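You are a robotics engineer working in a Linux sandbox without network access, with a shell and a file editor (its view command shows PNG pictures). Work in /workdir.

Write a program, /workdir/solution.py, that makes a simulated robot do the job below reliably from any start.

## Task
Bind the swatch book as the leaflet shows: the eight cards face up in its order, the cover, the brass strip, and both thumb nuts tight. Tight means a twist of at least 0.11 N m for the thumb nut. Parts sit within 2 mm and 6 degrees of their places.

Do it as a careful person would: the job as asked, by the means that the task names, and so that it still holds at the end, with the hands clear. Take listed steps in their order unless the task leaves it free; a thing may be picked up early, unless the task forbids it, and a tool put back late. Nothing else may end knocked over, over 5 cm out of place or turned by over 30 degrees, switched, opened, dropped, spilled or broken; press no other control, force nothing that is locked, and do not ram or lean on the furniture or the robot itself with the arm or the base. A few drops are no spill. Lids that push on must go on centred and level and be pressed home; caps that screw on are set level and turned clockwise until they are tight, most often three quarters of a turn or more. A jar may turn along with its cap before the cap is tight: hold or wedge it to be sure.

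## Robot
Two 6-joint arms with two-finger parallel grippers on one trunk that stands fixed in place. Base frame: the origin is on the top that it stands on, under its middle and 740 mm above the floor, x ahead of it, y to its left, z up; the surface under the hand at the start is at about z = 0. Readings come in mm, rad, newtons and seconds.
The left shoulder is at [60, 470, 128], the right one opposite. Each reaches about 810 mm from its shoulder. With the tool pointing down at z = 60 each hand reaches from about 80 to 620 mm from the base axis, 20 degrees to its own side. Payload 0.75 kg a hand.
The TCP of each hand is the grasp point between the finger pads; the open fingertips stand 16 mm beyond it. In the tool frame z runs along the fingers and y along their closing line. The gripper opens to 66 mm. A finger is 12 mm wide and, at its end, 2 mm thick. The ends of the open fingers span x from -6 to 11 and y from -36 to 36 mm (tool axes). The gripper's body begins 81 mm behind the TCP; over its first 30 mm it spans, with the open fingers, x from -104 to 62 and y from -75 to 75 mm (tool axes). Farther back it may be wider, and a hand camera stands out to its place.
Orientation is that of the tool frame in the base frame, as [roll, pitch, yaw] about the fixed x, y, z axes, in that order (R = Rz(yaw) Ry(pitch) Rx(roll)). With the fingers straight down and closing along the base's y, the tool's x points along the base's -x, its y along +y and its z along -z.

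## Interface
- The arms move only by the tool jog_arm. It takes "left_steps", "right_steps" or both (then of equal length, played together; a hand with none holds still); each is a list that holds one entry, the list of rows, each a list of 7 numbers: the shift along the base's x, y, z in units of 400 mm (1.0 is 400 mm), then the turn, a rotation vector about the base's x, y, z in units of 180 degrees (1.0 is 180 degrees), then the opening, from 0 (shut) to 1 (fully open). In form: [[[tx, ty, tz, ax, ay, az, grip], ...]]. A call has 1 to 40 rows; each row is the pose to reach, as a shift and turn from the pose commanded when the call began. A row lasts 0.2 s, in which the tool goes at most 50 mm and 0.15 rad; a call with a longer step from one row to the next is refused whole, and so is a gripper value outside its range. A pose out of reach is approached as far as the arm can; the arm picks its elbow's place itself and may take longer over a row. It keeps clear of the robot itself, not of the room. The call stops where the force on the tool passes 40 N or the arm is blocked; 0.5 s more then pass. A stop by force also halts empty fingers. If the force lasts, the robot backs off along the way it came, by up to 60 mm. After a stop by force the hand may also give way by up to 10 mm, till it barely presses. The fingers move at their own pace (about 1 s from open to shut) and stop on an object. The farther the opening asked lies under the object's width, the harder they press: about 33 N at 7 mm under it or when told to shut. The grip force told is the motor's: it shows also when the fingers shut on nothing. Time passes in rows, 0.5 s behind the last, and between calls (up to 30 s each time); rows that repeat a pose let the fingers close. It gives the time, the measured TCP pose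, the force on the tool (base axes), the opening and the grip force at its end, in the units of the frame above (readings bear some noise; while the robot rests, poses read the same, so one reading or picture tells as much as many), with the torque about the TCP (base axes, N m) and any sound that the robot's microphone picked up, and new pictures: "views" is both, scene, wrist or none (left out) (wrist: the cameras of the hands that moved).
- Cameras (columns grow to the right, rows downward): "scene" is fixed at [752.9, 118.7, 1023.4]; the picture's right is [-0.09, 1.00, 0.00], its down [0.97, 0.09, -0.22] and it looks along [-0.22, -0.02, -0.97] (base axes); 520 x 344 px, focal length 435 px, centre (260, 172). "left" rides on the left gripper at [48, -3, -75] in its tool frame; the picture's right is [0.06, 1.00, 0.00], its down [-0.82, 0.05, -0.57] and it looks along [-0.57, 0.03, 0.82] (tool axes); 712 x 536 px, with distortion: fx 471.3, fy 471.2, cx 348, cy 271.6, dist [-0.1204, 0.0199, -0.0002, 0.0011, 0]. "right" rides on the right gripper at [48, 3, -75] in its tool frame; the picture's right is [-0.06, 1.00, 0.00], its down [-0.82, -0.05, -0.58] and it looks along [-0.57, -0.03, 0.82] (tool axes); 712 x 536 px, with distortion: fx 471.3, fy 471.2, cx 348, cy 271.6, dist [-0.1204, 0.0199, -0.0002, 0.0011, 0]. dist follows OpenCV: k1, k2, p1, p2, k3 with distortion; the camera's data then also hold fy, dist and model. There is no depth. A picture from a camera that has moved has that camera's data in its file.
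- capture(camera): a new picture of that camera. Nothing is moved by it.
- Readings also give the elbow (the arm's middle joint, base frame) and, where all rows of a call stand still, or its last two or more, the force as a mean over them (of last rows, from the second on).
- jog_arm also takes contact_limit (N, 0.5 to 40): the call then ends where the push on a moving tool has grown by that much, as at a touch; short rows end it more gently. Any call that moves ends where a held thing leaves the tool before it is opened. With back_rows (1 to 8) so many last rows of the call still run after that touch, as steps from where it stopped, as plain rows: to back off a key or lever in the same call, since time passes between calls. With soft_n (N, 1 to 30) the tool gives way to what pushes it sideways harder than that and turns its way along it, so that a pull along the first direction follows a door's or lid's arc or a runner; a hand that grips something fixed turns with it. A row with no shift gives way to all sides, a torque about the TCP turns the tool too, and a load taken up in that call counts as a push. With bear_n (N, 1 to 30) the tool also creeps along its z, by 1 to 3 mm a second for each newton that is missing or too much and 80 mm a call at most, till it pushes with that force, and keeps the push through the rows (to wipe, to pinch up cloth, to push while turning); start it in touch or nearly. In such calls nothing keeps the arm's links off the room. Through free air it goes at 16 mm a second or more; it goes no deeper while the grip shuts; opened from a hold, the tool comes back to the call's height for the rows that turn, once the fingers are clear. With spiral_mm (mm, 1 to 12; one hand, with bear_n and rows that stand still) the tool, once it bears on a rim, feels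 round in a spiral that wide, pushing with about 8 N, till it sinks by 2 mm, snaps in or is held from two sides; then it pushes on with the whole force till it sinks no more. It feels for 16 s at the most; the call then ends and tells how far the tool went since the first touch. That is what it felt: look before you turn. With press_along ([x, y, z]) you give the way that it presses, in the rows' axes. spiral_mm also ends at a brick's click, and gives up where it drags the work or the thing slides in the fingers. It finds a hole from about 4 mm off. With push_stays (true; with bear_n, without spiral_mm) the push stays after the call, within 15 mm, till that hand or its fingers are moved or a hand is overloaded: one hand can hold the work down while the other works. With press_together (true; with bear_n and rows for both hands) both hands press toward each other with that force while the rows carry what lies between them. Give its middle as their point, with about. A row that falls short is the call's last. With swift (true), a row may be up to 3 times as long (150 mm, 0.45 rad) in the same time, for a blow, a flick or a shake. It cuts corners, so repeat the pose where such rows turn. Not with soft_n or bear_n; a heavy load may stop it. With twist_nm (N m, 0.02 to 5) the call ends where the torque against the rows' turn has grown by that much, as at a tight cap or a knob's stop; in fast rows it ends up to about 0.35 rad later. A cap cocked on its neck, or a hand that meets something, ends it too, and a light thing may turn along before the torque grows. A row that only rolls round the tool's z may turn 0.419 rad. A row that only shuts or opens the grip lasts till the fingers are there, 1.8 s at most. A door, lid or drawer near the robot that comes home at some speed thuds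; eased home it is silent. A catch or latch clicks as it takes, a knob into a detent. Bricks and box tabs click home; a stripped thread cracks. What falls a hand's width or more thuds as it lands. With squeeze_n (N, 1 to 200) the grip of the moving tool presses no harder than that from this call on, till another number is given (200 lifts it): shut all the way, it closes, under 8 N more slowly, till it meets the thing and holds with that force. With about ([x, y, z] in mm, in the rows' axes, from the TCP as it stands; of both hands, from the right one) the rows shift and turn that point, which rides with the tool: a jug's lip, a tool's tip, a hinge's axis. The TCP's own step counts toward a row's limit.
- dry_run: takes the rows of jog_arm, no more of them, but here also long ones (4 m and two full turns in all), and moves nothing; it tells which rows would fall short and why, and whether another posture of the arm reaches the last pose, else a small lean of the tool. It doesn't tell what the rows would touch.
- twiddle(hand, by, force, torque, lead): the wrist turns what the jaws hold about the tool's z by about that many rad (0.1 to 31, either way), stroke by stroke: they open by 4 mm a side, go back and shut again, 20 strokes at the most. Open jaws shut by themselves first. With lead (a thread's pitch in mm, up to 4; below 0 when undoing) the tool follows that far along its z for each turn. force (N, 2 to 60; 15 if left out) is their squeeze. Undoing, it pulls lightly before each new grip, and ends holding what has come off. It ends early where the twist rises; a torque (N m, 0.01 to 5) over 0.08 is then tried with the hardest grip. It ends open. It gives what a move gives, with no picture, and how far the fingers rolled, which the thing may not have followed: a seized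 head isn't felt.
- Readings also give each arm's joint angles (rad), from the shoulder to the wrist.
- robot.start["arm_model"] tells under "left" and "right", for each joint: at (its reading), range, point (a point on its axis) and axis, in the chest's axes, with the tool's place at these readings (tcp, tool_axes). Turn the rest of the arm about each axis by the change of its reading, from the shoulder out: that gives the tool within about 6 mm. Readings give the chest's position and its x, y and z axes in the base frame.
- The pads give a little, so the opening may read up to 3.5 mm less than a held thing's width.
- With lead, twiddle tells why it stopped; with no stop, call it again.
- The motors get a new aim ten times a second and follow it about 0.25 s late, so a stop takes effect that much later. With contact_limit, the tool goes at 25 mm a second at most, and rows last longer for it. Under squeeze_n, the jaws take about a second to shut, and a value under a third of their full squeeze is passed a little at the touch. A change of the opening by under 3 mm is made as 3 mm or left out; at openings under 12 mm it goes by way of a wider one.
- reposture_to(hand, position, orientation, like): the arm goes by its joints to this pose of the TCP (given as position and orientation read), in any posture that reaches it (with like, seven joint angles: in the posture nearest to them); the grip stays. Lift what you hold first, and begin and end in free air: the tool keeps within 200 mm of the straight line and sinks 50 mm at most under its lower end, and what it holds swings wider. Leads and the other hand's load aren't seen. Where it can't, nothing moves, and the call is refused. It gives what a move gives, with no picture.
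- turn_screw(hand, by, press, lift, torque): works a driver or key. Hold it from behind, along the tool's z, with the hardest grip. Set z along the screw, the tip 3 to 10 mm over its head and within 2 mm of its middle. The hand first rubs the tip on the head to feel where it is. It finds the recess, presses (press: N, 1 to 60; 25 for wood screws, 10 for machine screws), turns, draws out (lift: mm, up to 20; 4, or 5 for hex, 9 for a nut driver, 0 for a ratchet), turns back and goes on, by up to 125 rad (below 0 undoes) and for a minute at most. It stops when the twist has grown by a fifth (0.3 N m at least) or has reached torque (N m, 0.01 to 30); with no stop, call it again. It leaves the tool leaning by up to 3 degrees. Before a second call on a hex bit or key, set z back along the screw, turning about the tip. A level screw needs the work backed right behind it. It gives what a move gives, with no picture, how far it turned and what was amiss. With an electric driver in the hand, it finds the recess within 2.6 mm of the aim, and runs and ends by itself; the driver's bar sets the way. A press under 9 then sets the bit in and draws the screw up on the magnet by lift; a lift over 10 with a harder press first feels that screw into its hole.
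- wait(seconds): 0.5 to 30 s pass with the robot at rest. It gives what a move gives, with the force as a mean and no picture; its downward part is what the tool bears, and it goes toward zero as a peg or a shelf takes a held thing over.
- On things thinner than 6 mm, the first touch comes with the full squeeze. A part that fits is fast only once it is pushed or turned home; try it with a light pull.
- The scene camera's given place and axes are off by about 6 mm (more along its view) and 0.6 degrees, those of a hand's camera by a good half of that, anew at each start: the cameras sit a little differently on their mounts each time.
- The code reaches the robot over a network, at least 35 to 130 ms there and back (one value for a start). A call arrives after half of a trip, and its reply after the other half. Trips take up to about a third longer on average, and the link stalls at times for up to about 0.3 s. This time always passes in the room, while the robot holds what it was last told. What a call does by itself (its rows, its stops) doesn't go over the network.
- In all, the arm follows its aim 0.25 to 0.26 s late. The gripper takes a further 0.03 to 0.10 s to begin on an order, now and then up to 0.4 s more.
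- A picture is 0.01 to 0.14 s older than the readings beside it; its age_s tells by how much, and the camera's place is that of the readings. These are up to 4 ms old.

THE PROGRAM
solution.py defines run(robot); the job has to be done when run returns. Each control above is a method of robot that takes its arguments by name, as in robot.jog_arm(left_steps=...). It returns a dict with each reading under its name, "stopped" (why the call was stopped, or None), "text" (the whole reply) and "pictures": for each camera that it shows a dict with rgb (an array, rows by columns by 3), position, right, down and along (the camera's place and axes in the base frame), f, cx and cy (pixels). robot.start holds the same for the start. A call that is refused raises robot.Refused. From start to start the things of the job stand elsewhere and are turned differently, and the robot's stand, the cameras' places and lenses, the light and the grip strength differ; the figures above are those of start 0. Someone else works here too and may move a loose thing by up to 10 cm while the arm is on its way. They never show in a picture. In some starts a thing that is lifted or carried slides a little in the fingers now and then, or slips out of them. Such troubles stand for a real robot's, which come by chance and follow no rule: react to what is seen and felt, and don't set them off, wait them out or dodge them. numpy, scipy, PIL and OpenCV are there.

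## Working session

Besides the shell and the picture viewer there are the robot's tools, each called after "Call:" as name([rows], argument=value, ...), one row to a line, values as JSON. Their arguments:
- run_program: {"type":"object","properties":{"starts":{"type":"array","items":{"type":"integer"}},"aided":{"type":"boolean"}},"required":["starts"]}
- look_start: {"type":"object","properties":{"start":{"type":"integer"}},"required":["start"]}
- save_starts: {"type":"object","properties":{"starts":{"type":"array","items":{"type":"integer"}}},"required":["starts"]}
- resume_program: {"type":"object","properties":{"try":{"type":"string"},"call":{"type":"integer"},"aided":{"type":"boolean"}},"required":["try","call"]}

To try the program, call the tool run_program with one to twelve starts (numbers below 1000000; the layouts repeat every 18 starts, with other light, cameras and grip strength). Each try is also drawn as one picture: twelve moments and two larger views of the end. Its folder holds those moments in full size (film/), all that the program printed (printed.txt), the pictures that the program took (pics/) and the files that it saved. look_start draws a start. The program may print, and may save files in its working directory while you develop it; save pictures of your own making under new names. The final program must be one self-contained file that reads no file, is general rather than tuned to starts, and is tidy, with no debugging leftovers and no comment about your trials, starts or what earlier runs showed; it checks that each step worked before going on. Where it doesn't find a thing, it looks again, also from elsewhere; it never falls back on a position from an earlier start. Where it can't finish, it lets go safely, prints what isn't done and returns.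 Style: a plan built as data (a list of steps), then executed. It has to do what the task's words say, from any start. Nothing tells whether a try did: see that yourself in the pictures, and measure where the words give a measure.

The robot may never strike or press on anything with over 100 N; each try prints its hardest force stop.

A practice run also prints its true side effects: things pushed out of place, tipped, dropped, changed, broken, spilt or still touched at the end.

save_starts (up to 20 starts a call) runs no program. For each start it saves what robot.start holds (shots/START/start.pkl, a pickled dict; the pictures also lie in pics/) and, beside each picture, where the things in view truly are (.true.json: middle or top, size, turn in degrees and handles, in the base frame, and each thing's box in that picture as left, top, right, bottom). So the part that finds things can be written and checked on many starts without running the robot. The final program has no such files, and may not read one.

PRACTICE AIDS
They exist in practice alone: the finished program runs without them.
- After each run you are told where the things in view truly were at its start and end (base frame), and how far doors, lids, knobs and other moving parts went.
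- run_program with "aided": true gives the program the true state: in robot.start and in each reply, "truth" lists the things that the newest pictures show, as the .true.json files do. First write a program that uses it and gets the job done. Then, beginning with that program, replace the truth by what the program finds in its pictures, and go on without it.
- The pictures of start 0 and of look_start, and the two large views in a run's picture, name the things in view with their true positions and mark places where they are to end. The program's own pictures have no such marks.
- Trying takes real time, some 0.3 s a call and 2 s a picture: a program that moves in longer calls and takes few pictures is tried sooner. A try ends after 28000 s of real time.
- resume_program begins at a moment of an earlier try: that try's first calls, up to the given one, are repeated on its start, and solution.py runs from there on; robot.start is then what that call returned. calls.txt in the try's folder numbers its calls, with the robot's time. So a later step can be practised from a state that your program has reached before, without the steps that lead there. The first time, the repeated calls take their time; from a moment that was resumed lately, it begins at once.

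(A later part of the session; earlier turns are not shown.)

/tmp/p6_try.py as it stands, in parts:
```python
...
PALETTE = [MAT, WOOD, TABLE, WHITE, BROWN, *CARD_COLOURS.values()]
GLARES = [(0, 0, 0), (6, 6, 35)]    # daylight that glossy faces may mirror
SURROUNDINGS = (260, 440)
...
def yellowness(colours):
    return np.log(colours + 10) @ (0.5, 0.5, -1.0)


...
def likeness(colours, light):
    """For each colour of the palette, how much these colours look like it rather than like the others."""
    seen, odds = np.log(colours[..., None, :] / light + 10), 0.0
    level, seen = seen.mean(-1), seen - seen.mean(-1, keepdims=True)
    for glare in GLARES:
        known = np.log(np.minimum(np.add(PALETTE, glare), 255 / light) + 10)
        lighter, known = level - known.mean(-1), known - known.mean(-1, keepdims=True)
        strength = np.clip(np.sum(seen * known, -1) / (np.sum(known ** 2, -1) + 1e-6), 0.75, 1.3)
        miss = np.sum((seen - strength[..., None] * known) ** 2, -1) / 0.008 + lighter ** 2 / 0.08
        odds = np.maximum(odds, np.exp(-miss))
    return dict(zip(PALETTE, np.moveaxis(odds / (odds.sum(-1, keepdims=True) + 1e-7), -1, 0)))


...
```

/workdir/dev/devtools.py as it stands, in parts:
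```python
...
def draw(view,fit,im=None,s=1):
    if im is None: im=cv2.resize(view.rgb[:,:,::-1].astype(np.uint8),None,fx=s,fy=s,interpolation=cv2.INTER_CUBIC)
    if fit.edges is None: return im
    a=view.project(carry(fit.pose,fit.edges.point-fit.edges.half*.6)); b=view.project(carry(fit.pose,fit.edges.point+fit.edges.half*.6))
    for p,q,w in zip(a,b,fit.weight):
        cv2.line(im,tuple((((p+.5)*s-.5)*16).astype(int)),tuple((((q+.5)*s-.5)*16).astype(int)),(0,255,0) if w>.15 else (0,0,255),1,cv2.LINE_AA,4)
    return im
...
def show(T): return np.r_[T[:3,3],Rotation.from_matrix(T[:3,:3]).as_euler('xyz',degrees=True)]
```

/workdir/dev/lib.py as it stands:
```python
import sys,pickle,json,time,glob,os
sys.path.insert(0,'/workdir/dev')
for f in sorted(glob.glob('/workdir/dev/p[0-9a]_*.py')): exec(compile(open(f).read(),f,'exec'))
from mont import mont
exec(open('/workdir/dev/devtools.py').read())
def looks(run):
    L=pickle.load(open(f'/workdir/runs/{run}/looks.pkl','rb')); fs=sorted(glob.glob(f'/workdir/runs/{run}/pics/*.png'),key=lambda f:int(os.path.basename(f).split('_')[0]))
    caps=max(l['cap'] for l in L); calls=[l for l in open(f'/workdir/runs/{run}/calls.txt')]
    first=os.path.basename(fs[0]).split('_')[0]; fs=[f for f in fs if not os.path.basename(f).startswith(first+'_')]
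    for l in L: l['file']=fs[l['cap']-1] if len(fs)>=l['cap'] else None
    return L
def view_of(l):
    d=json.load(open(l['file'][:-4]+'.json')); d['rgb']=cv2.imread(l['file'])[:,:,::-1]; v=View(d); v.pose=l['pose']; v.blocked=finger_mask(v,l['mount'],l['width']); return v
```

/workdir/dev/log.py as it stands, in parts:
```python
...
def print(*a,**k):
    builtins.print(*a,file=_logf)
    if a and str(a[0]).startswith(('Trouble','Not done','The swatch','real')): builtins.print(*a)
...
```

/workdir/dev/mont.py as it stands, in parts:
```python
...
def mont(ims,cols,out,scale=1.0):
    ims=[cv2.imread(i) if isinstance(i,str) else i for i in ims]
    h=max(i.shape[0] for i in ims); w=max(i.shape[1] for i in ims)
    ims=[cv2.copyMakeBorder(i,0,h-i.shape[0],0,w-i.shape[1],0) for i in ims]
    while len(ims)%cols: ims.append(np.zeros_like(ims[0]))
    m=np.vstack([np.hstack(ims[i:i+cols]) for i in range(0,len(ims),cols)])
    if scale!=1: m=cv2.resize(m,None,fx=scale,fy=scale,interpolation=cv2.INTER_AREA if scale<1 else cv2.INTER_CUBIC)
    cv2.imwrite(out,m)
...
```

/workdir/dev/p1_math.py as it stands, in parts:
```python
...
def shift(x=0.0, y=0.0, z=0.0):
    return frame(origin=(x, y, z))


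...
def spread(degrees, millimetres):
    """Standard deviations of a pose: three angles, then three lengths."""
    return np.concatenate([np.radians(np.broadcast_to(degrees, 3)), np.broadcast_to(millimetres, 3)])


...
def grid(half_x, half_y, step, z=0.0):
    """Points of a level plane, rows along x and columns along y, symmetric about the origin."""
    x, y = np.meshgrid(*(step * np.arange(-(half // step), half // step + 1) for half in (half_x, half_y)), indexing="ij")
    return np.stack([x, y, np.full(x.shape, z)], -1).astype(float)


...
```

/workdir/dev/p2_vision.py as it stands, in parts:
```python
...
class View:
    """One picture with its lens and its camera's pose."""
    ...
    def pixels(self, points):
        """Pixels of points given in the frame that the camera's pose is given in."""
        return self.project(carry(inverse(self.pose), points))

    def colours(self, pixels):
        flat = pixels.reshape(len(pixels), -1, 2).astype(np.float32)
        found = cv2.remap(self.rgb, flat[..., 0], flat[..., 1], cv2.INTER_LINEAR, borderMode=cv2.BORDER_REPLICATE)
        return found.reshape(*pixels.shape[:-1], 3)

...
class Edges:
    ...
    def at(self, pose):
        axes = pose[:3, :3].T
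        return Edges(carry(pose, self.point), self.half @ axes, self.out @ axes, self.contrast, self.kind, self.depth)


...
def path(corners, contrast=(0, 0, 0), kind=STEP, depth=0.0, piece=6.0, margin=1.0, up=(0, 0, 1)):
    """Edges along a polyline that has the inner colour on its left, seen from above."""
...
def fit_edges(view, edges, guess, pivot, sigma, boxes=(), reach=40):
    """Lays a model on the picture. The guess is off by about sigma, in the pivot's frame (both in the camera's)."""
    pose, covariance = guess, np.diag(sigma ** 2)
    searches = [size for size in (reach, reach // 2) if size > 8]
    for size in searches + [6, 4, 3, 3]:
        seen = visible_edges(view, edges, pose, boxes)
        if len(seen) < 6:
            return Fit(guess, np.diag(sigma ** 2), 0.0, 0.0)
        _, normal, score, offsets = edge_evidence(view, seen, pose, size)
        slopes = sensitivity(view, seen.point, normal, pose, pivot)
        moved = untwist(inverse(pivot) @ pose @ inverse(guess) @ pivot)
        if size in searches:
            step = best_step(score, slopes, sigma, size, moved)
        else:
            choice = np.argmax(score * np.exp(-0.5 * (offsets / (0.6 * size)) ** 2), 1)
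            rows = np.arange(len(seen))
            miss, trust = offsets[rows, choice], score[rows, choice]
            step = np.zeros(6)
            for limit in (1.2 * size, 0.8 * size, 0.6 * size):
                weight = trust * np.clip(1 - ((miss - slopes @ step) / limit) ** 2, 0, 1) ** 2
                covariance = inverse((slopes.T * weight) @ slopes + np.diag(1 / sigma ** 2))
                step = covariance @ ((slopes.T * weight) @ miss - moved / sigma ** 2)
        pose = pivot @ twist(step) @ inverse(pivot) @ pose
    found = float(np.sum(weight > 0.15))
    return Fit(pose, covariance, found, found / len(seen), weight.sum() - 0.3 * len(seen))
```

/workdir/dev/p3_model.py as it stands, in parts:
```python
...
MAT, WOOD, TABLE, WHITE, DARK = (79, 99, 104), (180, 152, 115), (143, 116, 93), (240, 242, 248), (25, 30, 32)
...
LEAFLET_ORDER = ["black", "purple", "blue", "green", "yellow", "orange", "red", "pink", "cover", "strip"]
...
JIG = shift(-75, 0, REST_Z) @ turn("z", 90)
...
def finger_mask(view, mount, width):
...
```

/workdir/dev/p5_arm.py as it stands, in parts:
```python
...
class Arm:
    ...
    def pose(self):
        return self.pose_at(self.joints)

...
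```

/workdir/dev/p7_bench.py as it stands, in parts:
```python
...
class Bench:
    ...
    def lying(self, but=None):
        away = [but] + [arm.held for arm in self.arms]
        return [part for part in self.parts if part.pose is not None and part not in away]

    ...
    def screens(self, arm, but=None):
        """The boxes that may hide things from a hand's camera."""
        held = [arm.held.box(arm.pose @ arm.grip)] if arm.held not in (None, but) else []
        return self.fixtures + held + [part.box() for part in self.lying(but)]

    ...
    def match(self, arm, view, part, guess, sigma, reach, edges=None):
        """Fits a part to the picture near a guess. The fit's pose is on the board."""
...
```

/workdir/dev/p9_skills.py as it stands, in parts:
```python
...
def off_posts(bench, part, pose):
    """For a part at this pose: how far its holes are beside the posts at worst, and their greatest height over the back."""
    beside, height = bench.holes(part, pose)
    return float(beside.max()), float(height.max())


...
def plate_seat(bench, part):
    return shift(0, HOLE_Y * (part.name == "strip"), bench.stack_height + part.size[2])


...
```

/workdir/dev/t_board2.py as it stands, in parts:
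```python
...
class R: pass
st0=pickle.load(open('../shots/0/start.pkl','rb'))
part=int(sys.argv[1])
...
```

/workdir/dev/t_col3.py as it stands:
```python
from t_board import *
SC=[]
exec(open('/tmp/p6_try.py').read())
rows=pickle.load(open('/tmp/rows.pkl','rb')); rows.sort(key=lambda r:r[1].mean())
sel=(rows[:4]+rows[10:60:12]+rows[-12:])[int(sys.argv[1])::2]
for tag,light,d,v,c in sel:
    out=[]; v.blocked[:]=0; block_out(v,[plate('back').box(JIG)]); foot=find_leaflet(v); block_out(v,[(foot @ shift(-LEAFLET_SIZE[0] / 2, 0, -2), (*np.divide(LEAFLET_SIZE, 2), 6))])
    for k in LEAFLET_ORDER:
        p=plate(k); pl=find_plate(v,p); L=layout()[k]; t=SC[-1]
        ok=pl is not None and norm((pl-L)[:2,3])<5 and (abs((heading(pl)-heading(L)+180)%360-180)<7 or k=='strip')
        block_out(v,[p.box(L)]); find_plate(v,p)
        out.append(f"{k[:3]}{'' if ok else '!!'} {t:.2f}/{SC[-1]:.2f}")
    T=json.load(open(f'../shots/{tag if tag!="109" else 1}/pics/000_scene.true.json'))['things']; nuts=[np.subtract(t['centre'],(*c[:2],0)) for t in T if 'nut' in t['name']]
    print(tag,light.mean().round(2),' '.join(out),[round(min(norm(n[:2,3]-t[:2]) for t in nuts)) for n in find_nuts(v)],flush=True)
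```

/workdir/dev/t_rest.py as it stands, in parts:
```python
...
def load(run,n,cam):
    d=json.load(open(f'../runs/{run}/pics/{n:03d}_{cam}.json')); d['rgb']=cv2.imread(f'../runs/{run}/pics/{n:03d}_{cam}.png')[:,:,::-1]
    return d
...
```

View /tmp/m.png

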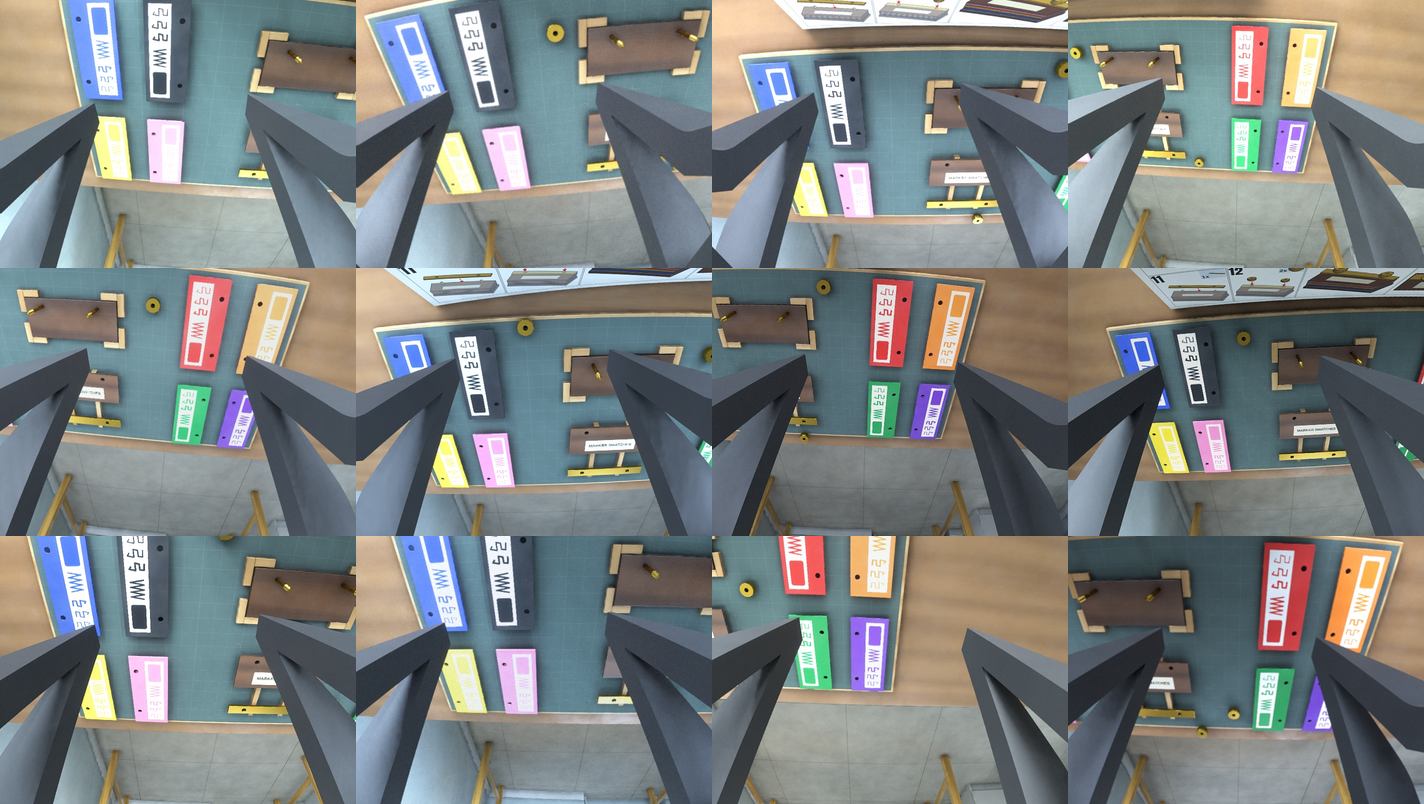

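```bash
cd /workdir/dev; python - <<'EOF'
s=open('/tmp/p6_try.py').read()
s=s.replace("GLARES = [(0, 0, 0), (6, 6, 35)]    # daylight that glossy faces may mirror","GLARES = {(0, 0, 0): 1.0, (6, 6, 35): 0.25}     # daylight that glossy faces may mirror, and how likely it is")
s=s.replace("for glare in GLARES:","for glare, chance in GLARES.items():").replace("np.maximum(odds, np.exp(-miss))","np.maximum(odds, chance * np.exp(-miss))")
open('/tmp/p6_try.py','w').write(s)
EOF
(python t_col3.py 0 > /tmp/b0.txt 2>&1 & python t_col3.py 1 > /tmp/b1.txt 2>&1; wait); cat /tmp/b0.txt /tmp/b1.txt | sort -k2,2n | sed -n '1,4p;15,30p'
cat > t_n7.py <<'EOF'
from t_board import *
rows=pickle.load(open('/tmp/rows.pkl','rb')); rows.sort(key=lambda r:r[1].mean()); ims=[]
for tag,light,d,v,c in rows[-10:]+[r for r in rows if r[0]==5006]:
    T=json.load(open(f'../shots/{tag}/pics/000_scene.true.json'))['things']; nuts=[np.subtract(t['centre'],(*c[:2],0)) for t in T if 'nut' in t['name']]; o=[]
    for n in nuts:
        pts=grid(30,30,1.5)+(n[0],n[1],18.4); col=v.colours(v.pixels(pts)); y=cv2.GaussianBlur(yellowness(col/light),(0,0),4/1.5); m=len(y)//2
        ar=[y[m+round(12.7*math.cos(a)),m+round(12.7*math.sin(a))] for a in np.arange(12)*math.pi/6]
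        o.append((col[m-4:m+5,m-4:m+5].reshape(-1,3).mean(0).round().tolist(),round(float(y[m-2:m+3,m-2:m+3].max()),2),round(np.percentile(ar,80),2)))
    print(tag,light.mean().round(2),o)
print(yellowness(np.array(WOOD)),yellowness(np.array(TABLE)))
EOF
python t_n7.py
```

```text
5032 0.67 bla 0.32/0.24 pur 0.77/0.01 blu 0.47/0.00 gre 0.61/0.04 yel 0.58/0.03 ora 0.58/0.00 red 0.63/0.01 pin 0.84/0.00 cov 0.51/0.11 str 0.72/0.08 [3, 4]
5008 0.69 bla 0.37/0.16 pur 0.83/0.03 blu 0.43/0.01 gre 0.71/0.00 yel 0.59/0.04 ora 0.74/0.02 red 0.73/0.00 pin 0.82/0.00 cov 0.58/0.13 str 0.80/0.13 [1, 4]
5033 0.71 bla!! 0.26/0.25 pur 0.63/0.01 blu 0.40/0.00 gre!! 0.52/0.07 yel 0.49/0.02 ora 0.53/0.01 red 0.57/0.04 pin 0.72/0.01 cov 0.50/0.19 str!! 0.60/0.07 [2, 4]
5042 0.71 bla 0.38/0.15 pur 0.65/0.01 blu 0.58/0.00 gre 0.59/0.01 yel 0.68/0.02 ora 0.58/0.02 red 0.59/0.00 pin 0.84/0.00 cov 0.61/0.15 str 0.70/0.14 [0, 4]
5034 1.19 bla 0.37/0.17 pur 0.79/0.00 blu 0.52/0.00 gre 0.71/0.01 yel 0.35/0.01 ora!! 0.04/0.02 red 0.70/0.00 pin 0.59/0.00 cov 0.56/0.21 str 0.64/0.08 [1, 7]
5046 1.2 bla 0.37/0.15 pur 0.83/0.00 blu 0.49/0.00 gre 0.72/0.01 yel 0.41/0.02 ora 0.58/0.02 red 0.72/0.00 pin 0.76/0.00 cov 0.59/0.20 str 0.67/0.08 [1, 2]
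5009 1.22 bla 0.50/0.18 pur 0.82/0.00 blu 0.63/0.00 gre 0.77/0.00 yel 0.54/0.02 ora 0.29/0.02 red 0.78/0.00 pin 0.83/0.00 cov 0.58/0.21 str 0.72/0.07 [0, 1]
5052 1.22 bla 0.32/0.16 pur 0.80/0.00 blu 0.50/0.00 gre 0.70/0.00 yel 0.51/0.01 ora 0.45/0.03 red 0.73/0.00 pin 0.78/0.00 cov 0.61/0.21 str 0.71/0.09 [1, 7]
5045 1.23 bla 0.52/0.16 pur 0.83/0.00 blu 0.61/0.00 gre 0.74/0.01 yel 0.43/0.01 ora 0.39/0.03 red 0.70/0.00 pin 0.73/0.00 cov 0.55/0.18 str 0.68/0.07 [1, 0]
5047 1.25 bla 0.48/0.18 pur 0.79/0.00 blu 0.51/0.00 gre 0.72/0.00 yel 0.48/0.01 ora 0.24/0.03 red 0.75/0.00 pin 0.74/0.00 cov 0.60/0.24 str 0.67/0.08 [1, 5]
5058 1.51 bla 0.49/0.15 pur 0.83/0.00 blu 0.40/0.00 gre 0.74/0.01 yel 0.18/0.07 ora 0.18/0.03 red 0.63/0.00 pin 0.32/0.02 cov 0.59/0.19 str 0.65/0.00 []
5057 1.17 [([194.0, 175.0, 95.0], 0.64, np.float64(-0.1)), ([140.0, 128.0, 66.0], 0.65, np.float64(-0.13))]
5026 1.17 [([159.0, 147.0, 80.0], 0.64, np.float64(0.25)), ([133.0, 122.0, 62.0], 0.66, np.float64(0.25))]
5039 1.18 [([202.0, 176.0, 86.0], 0.7, np.float64(-0.07)), ([175.0, 153.0, 77.0], 0.67, np.float64(-0.1))]
5034 1.19 [([181.0, 171.0, 103.0], 0.65, np.float64(0.39)), ([144.0, 137.0, 78.0], 0.6, np.float64(-0.08))]
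5046 1.2 [([140.0, 128.0, 64.0], 0.69, np.float64(0.31)), ([167.0, 155.0, 77.0], 0.7, np.float64(0.19))]
5052 1.22 [([183.0, 166.0, 98.0], 0.69, np.float64(0.35)), ([221.0, 218.0, 132.0], 0.5, np.float64(-0.05))]
5009 1.22 [([184.0, 168.0, 87.0], 0.64, np.float64(-0.1)), ([134.0, 124.0, 63.0], 0.62, np.float64(-0.13))]
5045 1.23 [([207.0, 184.0, 96.0], 0.69, np.float64(-0.09)), ([137.0, 125.0, 67.0], 0.59, np.float64(-0.13))]
5047 1.25 [([173.0, 153.0, 79.0], 0.71, np.float64(0.11)), ([174.0, 154.0, 88.0], 0.62, np.float64(0.32))]
5058 1.51 [([230.0, 230.0, 174.0], 0.3, np.float64(0.13)), ([233.0, 232.0, 183.0], 0.26, np.float64(-0.12))]
5006 1.13 [([220.0, 220.0, 162.0], 0.29, np.float64(0.28)), ([217.0, 216.0, 138.0], 0.42, np.float64(-0.08))]
0.33899646639413294 0.2986309259423212
```

```bash
cd /workdir/dev; sed -e 's/(6, 6, 35): 0.25}/(6, 6, 35): 0.5} /' -e '/SC.append/d' /tmp/p6_try.py > p6_survey.py; grep -n "GLARES =" p6_survey.py; cd ../runs/048_start108; ls pics/*scene.png; ls pics/*.png | wc -l; cat ../../dev/mont.py; grep -n "def watcher" -A22 ../../dev/p8_route.py; cat ../../dev/build.sh
```

```text
8:GLARES = {(0, 0, 0): 1.0, (6, 6, 35): 0.5}      # daylight that glossy faces may mirror, and how likely it is
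pics/000_scene.png
pics/012_scene.png
pics/725_scene.png
pics/756_scene.png
pics/771_scene.png
pics/866_scene.png
183
import sys,cv2,numpy as np
def mont(ims,cols,out,scale=1.0):
    ims=[cv2.imread(i) if isinstance(i,str) else i for i in ims]
    h=max(i.shape[0] for i in ims); w=max(i.shape[1] for i in ims)
    ims=[cv2.copyMakeBorder(i,0,h-i.shape[0],0,w-i.shape[1],0) for i in ims]
    while len(ims)%cols: ims.append(np.zeros_like(ims[0]))
    m=np.vstack([np.hstack(ims[i:i+cols]) for i in range(0,len(ims),cols)])
    if scale!=1: m=cv2.resize(m,None,fx=scale,fy=scale,interpolation=cv2.INTER_AREA if scale<1 else cv2.INTER_CUBIC)
    cv2.imwrite(out,m)
if __name__=='__main__':
    mont(sys.argv[4:],int(sys.argv[2]),sys.argv[1],float(sys.argv[3]))
198:def watcher(bench, part, pose):
199-    """A hand whose camera looks at this pose of a part from near by."""
200-    for arm in bench.arms:
201-        if norm((arm.pose - pose)[:3, 3]) < 100:
202-            return arm
203-    leg = best_leg(bench, part, raised(pose, 60), [(0.0, raised(pose, 60))], list(plate_grasps(bench.back)), rise=0)
204-    if leg is None:
205-        raise Setback(f"no hand can get a look at the {part.name}")
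206-    leg.arm.set_opening(FULL_OPENING)
207-    bench.travel(leg.arm, leg.to @ leg.grasp)
208-    return leg.arm
209-
210-
211-def round_nut(bench, nut, yaw):
212-    """The hand's pose for turning a nut that is on its post."""
213-    return frame(bench.back.pose[:3, :3], nut.pose[:3, 3]) @ shift(z=8) @ turn("z", yaw) @ DOWN
214-
215-
216-def best_stroke(bench, nut):
217-    """The hand that has most room to turn a nut on its post, and the yaw from which its strokes start."""
218-    obstacles, balls, options = bench.obstacles(nut), hand_balls(CLEAR_OF_NUT), []
219-    for arm, yaw in itertools.product(bench.arms, range(0, 360, 20)):
220-        poses = [round_nut(bench, nut, yaw - angle) for angle in np.linspace(0, math.degrees(STROKE), 9)]
#!/bin/bash
cd /workdir/dev; cat p[0-9a]_*.py devtools.py log.py $1 | sed 's/^    merit: float = -math.inf.*/&\n    edges: object = None\n    weight: object = None/; s/weight.sum() - 0.3 \* len(seen))/weight.sum() - 0.3 * len(seen), seen, weight)/' > ../solution.py; python3 -m py_compile ../solution.py
```

```bash
cd /workdir/runs/048_start108; F=$(ls pics/*.png | sort -t/ -k2,2n | awk -F'[/_]' '$2>=690 && $2<=900'); echo $F | sed 's/pics\///g; s/.png//g'; python - $F <<'EOF'
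import sys,cv2
sys.path.insert(0,'/workdir/dev')
from mont import mont
ims=[]
for f in sys.argv[1:][:42]:
    i=cv2.resize(cv2.imread(f),(712,536)); cv2.putText(i,f[5:-4],(10,50),0,1.6,(0,255,255),3); ims.append(i)
mont(ims,7,'/tmp/m.png',0.38)
EOF
```

```text
697_left 708_left 713_left 717_left 725_scene 730_left 733_left 748_left 756_scene 761_left 765_left 771_scene 776_left 780_left 785_left 790_left 800_left 802_left 809_left 822_left 826_left 837_left 846_left 850_left 856_left 866_scene 871_left 875_left 883_left 890_left 893_left 900_left
```

View /tmp/m.png

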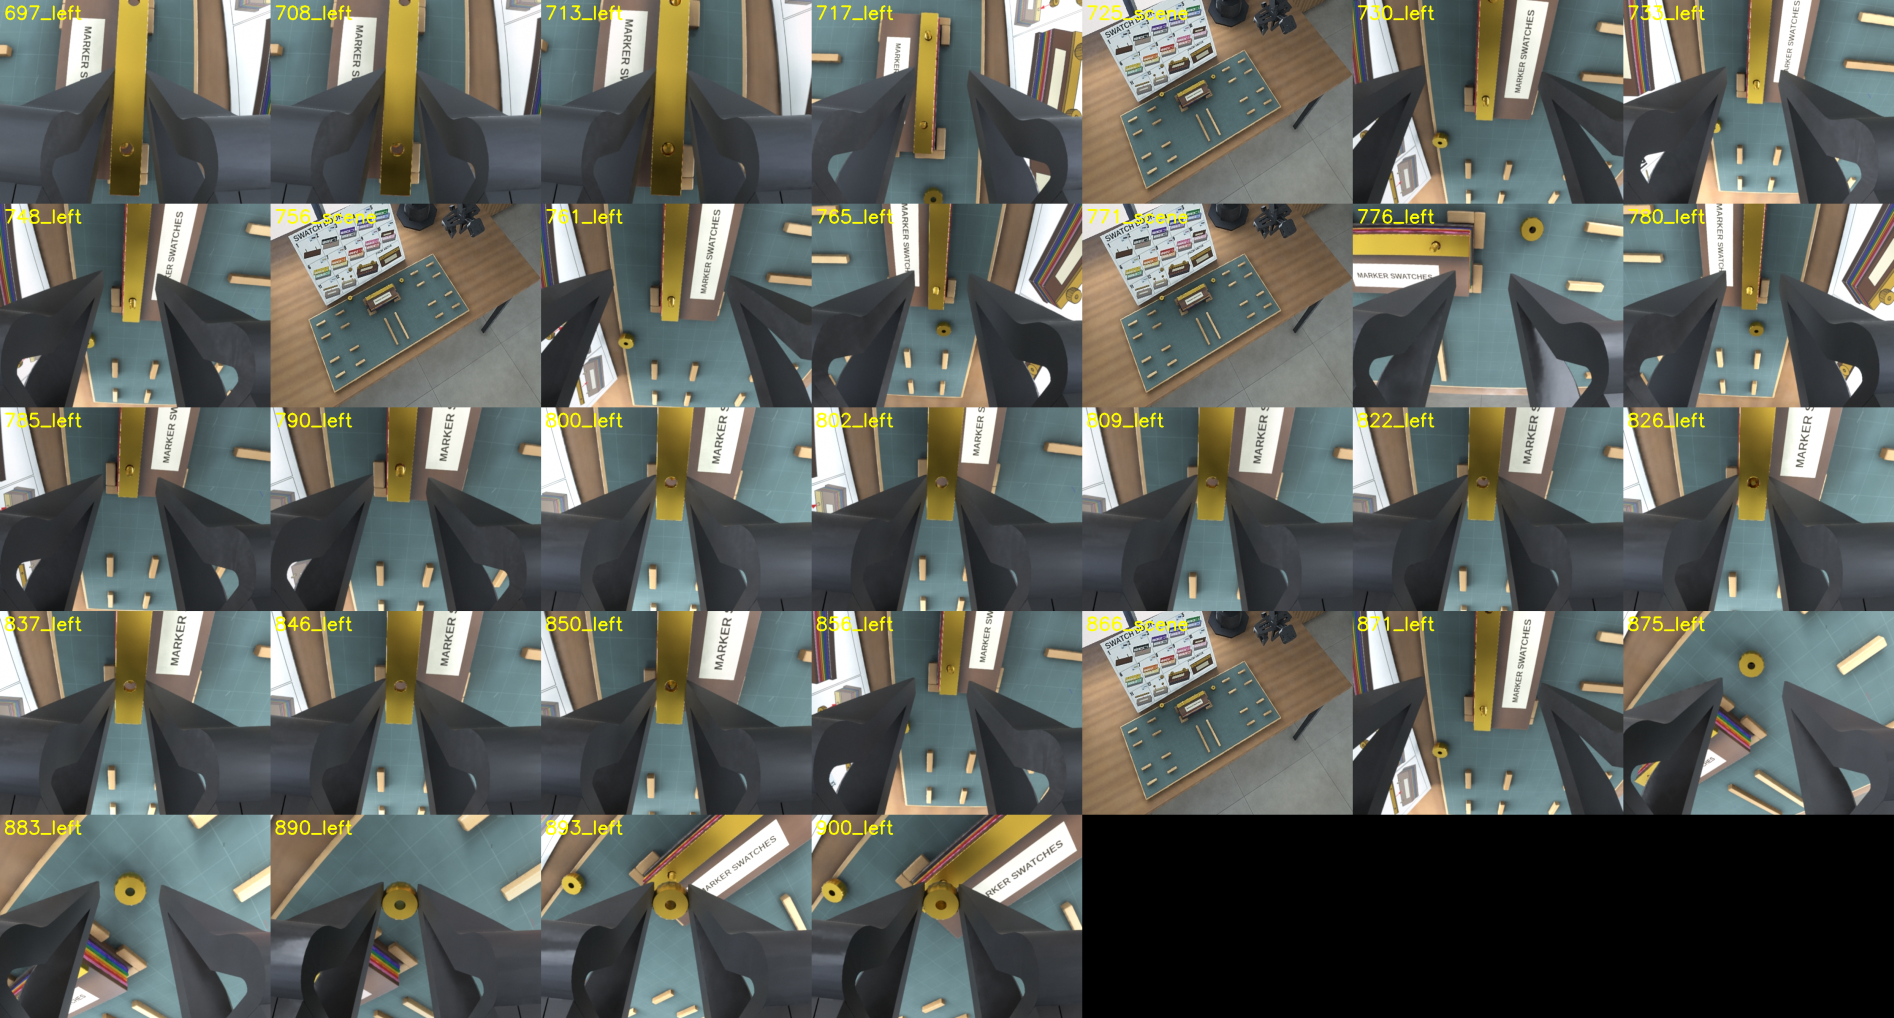

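```bash
cd /workdir/dev; cat devtools.py; sed -n 1,50p p7_bench.py; grep -n "def view" -A12 p5_arm.py;  grep -n "def learn" -B12 -A32 p5_arm.py; cat ../runs/048_start108/pics/717_left.json
```

```text
import pickle,time,json,os
np.set_printoptions(linewidth=200,suppress=True,precision=2)
def layout():
    c,a,b=80,188,275; z=19.5
    d={'black':(-c,-a,z,0),'purple':(c,b,z,180),'blue':(-c,-b,z,180),'green':(c,a,z,0),'yellow':(c,-b,z,180),'orange':(-c,b,z,180),'red':(-c,a,z,0),'pink':(c,-a,z,180),'cover':(35,0,21,90),'strip':(108,0,21,90),'back':(-75,0,17,90)}
    return {k:shift(*v[:3])@turn('z',v[3]) for k,v in d.items()}
def draw(view,fit,im=None,s=1):
    if im is None: im=cv2.resize(view.rgb[:,:,::-1].astype(np.uint8),None,fx=s,fy=s,interpolation=cv2.INTER_CUBIC)
    if fit.edges is None: return im
    a=view.project(carry(fit.pose,fit.edges.point-fit.edges.half*.6)); b=view.project(carry(fit.pose,fit.edges.point+fit.edges.half*.6))
    for p,q,w in zip(a,b,fit.weight):
        cv2.line(im,tuple((((p+.5)*s-.5)*16).astype(int)),tuple((((q+.5)*s-.5)*16).astype(int)),(0,255,0) if w>.15 else (0,0,255),1,cv2.LINE_AA,4)
    return im
def deg(d): return np.concatenate([np.degrees(d[:3]),d[3:]])
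def show(T): return np.r_[T[:3,3],Rotation.from_matrix(T[:3,:3]).as_euler('xyz',degrees=True)]


# ---------------------------------------------------------------------------
# The bench: what is known of the work place, and moving about in it
# ---------------------------------------------------------------------------

LOOKOUTS = [(-70, 200, 200), (-30, 150, 130), (0, 230, 170), (-60, 120, 220), (-60, 20, 190), (30, 90, 150), (-110, 300, 190)]
LEANING, STANDING = 12.0, 32.0      # degrees from which a plate counts as such


def opening_for(part):
    return min(FULL_OPENING, part.size[1] + 14)


class Bench:
    def __init__(self, robot):
        self.robot = robot
        self.edges, self.fixtures = board_model()
        self.back, self.plates = plate("back"), {name: plate(name) for name in LEAFLET_ORDER}
        self.nuts = [thumb_nut("first thumb nut"), thumb_nut("second thumb nut")]
        self.parts = [self.back, *self.plates.values(), *self.nuts]
        self.back.pose, self.back.seat, self.leaflet = JIG, np.eye(4), []
        self.arms = [Arm(robot, hand) for hand in ("left", "right")]
        self.place_board(View(robot.start["pictures"]["scene"]))

    @property
    def stack_height(self):
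        return sum(part.size[2] for part in self.plates.values() if part.seat is not None)

    @property
    def posts(self):
        return [(self.back.pose @ shift(x, HOLE_Y, POST_HEIGHT / 2), (2.5, 2.5, POST_HEIGHT / 2)) for x in (-HOLE_X, HOLE_X)]

    def lying(self, but=None):
        away = [but] + [arm.held for arm in self.arms]
        return [part for part in self.parts if part.pose is not None and part not in away]

    def ground(self, but=None):
        """The boxes on which a part may lie flat."""
        table, board = (shift(z=-50), (1000, 1000, 50)), (shift(z=MAT_Z / 2), (*BOARD_HALF, MAT_Z / 2))
        return [table, board] + self.fixtures + [part.box() for part in self.lying(but)]

    def obstacles(self, but=None):
        return self.ground(but) + self.posts + self.leaflet

    def screens(self, arm, but=None):
        """The boxes that may hide things from a hand's camera."""
        held = [arm.held.box(arm.pose @ arm.grip)] if arm.held not in (None, but) else []
        return self.fixtures + held + [part.box() for part in self.lying(but)]

108:    def view(self):
109-        view = View(self.robot.capture(camera=self.hand)["pictures"][self.hand])
110-        view.blocked = finger_mask(view, self.mount, self.width)
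111-        view.pose = self.pose @ self.mount
112-        return view
113-
114-    # Motion
115-
116-    def jog(self, steps, **options):
117-        rows = [[*map(float, step[3:] / 400), *map(float, step[:3] / math.pi), self.opening / FULL_OPENING] for step in steps]
118-        reply = self.note(self.robot.jog_arm(**{f"{self.hand}_steps": [rows]}, **options))
119-        if reply["stopped"]:
120-            self.aim, self.lag = self.chain.forward(self.joints), np.zeros(6)
77-
78-    def slopes(self, joints):
79-        """How each of the errors moves the hand, in its own frame."""
80-        pose, jacobian = self.chain.jacobian(joints + self.errors[6:12])
81-        standing = np.eye(6)
82-        standing[3:, :3] = np.cross(np.eye(3), pose[:3, 3] - self.chain.points[1]).T
83-        return np.hstack([np.kron(np.eye(2), pose[:3, :3].T) @ np.hstack([standing, jacobian]), np.eye(6)])
84-
85-    def doubt(self):
86-        slopes = self.slopes(self.joints)
87-        return np.sqrt(np.diag(slopes @ self.covariance @ slopes.T))
88-
89:    def learn(self, pose=None, covariance=None):
90-        """Fits the errors to the sightings of the hand; those from postures like the present one count most."""
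91-        if pose is not None:
92-            self.sightings.append((self.joints, pose, covariance))
93-        nearest = sorted(((norm((joints - self.joints) * (1, 1, 1, 0.5, 0.5, 0.25)), joints, seen, noise)
94-                          for joints, seen, noise in self.sightings), key=lambda sighting: sighting[0])[:30]
95-        for _ in range(6):
96-            information, pull = np.diag(self.PRIOR ** -2), -self.errors / self.PRIOR ** 2
97-            for apart, joints, seen, noise in nearest:
98-                weight = inverse(noise + np.diag(spread(0.08 + 0.5 * apart, 0.2 + 3 * apart) ** 2))
99-                miss, slopes = untwist(inverse(self.pose_at(joints)) @ seen), self.slopes(joints)
100-                weight = weight / (1 + miss @ weight @ miss / 12)
101-                information, pull = information + slopes.T @ weight @ slopes, pull + slopes.T @ weight @ miss
102-            self.covariance = inverse(information)
103-            step = self.covariance @ pull
104-            self.errors = self.errors + step
105-            if norm(step / self.PRIOR) < 0.01:
106-                break
107-
108-    def view(self):
109-        view = View(self.robot.capture(camera=self.hand)["pictures"][self.hand])
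110-        view.blocked = finger_mask(view, self.mount, self.width)
111-        view.pose = self.pose @ self.mount
112-        return view
113-
114-    # Motion
115-
116-    def jog(self, steps, **options):
117-        rows = [[*map(float, step[3:] / 400), *map(float, step[:3] / math.pi), self.opening / FULL_OPENING] for step in steps]
118-        reply = self.note(self.robot.jog_arm(**{f"{self.hand}_steps": [rows]}, **options))
119-        if reply["stopped"]:
120-            self.aim, self.lag = self.chain.forward(self.joints), np.zeros(6)
121-            raise Setback(f"the {self.hand} arm was stopped: {reply['stopped']}")
{"position": [359.3, 130.4, 196.4], "right": [-0.9971, 0.0285, 0.0705], "down": [0.0256, 0.9988, -0.0421], "along": [-0.0716, -0.0401, -0.9966], "f": 471.3, "cx": 348.0, "cy": 271.6, "fy": 471.2, "dist": [-0.1204, 0.0199, -0.0002, 0.0011, 0], "model": "radial", "age_s": 0.015}
```

```bash
cd /workdir/dev; cat > t_108.py <<'EOF'
import sys,glob,re
sys.path.insert(0,'/workdir/dev')
for f in sorted(glob.glob('/workdir/dev/p[0-9a]_*.py')):
    s=open(f).read(); s=re.sub(r'(    merit: float = -math.inf.*)',r'\1\n    edges: object = None\n    weight: object = None',s).replace('weight.sum() - 0.3 * len(seen))','weight.sum() - 0.3 * len(seen), seen, weight)'); exec(compile(s,f,'exec'))
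from mont import mont
exec(open('/workdir/dev/devtools.py').read())
def pic_of(f):
    d=json.load(open(f[:-4]+'.json')); d['rgb']=cv2.imread(f)[:,:,::-1]; return d
class R: pass
r=R(); r.start=pickle.load(open('../shots/0/start.pkl','rb')); b=Bench(r); arm=b.arms[0]
b.back.pose=shift(0.7,0)@JIG
for k in LEAFLET_ORDER[:-1]:
    p=b.plates[k]; s=plate_seat(b,p); p.pose,p.seat=b.back.pose@s,s
part=b.plates['strip']; seat=plate_seat(b,part); ims=[]
for n,w in ((717,30),(730,66),(748,30),(761,66),(856,30),(871,66)):
    v=View(pic_of(f'../runs/048_start108/pics/{n}_left.png')); v.pose=shift(-460,-100)@v.pose; v.blocked=finger_mask(v,arm.mount,w); tool=inverse(arm.mount); part.pose=b.back.pose@seat
    land=sum((p.edges.at(p.pose) for p in b.lying()[-2:]),b.edges)
    for e,sg,re_ in ((land,spread(4,12),120),(land,spread(1.5,5),60),(b.edges,spread(.3,1),12)):
        f=fit_edges(v,e,inverse(v.pose),tool,sg,b.screens(arm),re_); v.pose=inverse(f.pose)
    im=draw(v,f)
    fit=b.match(arm,v,part,b.back.pose@seat,spread((4,1,.7),(.8,.8,3)),24); P=fit.pose; fit.pose=inverse(v.pose)@P
    print(n,round(f.share,2),'strip',round(fit.share,2),fit.found,show(inverse(b.back.pose@seat)@P).round(1),np.round(off_posts(b,part,P),1),b.stack_height)
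    ims.append(draw(v,fit,s=2)[0:800,450:1000])
mont(ims,3,'/tmp/m.png',0.85)
EOF
python t_108.py
```

```text
717 0.81 strip 0.83 54.0 [ 0.7 -0.2 -1.2  1.7  0.4 -0. ] [ 0.7 22.3] 23.2
730 0.72 strip 0.92 45.0 [-0.1 -0.1 -2.9  1.2  0.9  0.1] [ 0.2 21. ] 23.2
748 0.72 strip 0.88 43.0 [ 0.  -0.1 -2.5  0.6  0.9  0. ] [ 0.1 21.3] 23.2
761 0.72 strip 0.9 44.0 [ 0.  -0.1 -2.5  0.5  0.9  0.1] [ 0.1 21.3] 23.2
856 0.74 strip 0.86 30.0 [-1.2  1.2 -2.9 -2.7  0.5  0.2] [ 1.7 20.7] 23.2
871 0.74 strip 0.86 42.0 [-0.2  1.4 -1.5  1.1  1.2 -0. ] [ 1.6 22.5] 23.2
```

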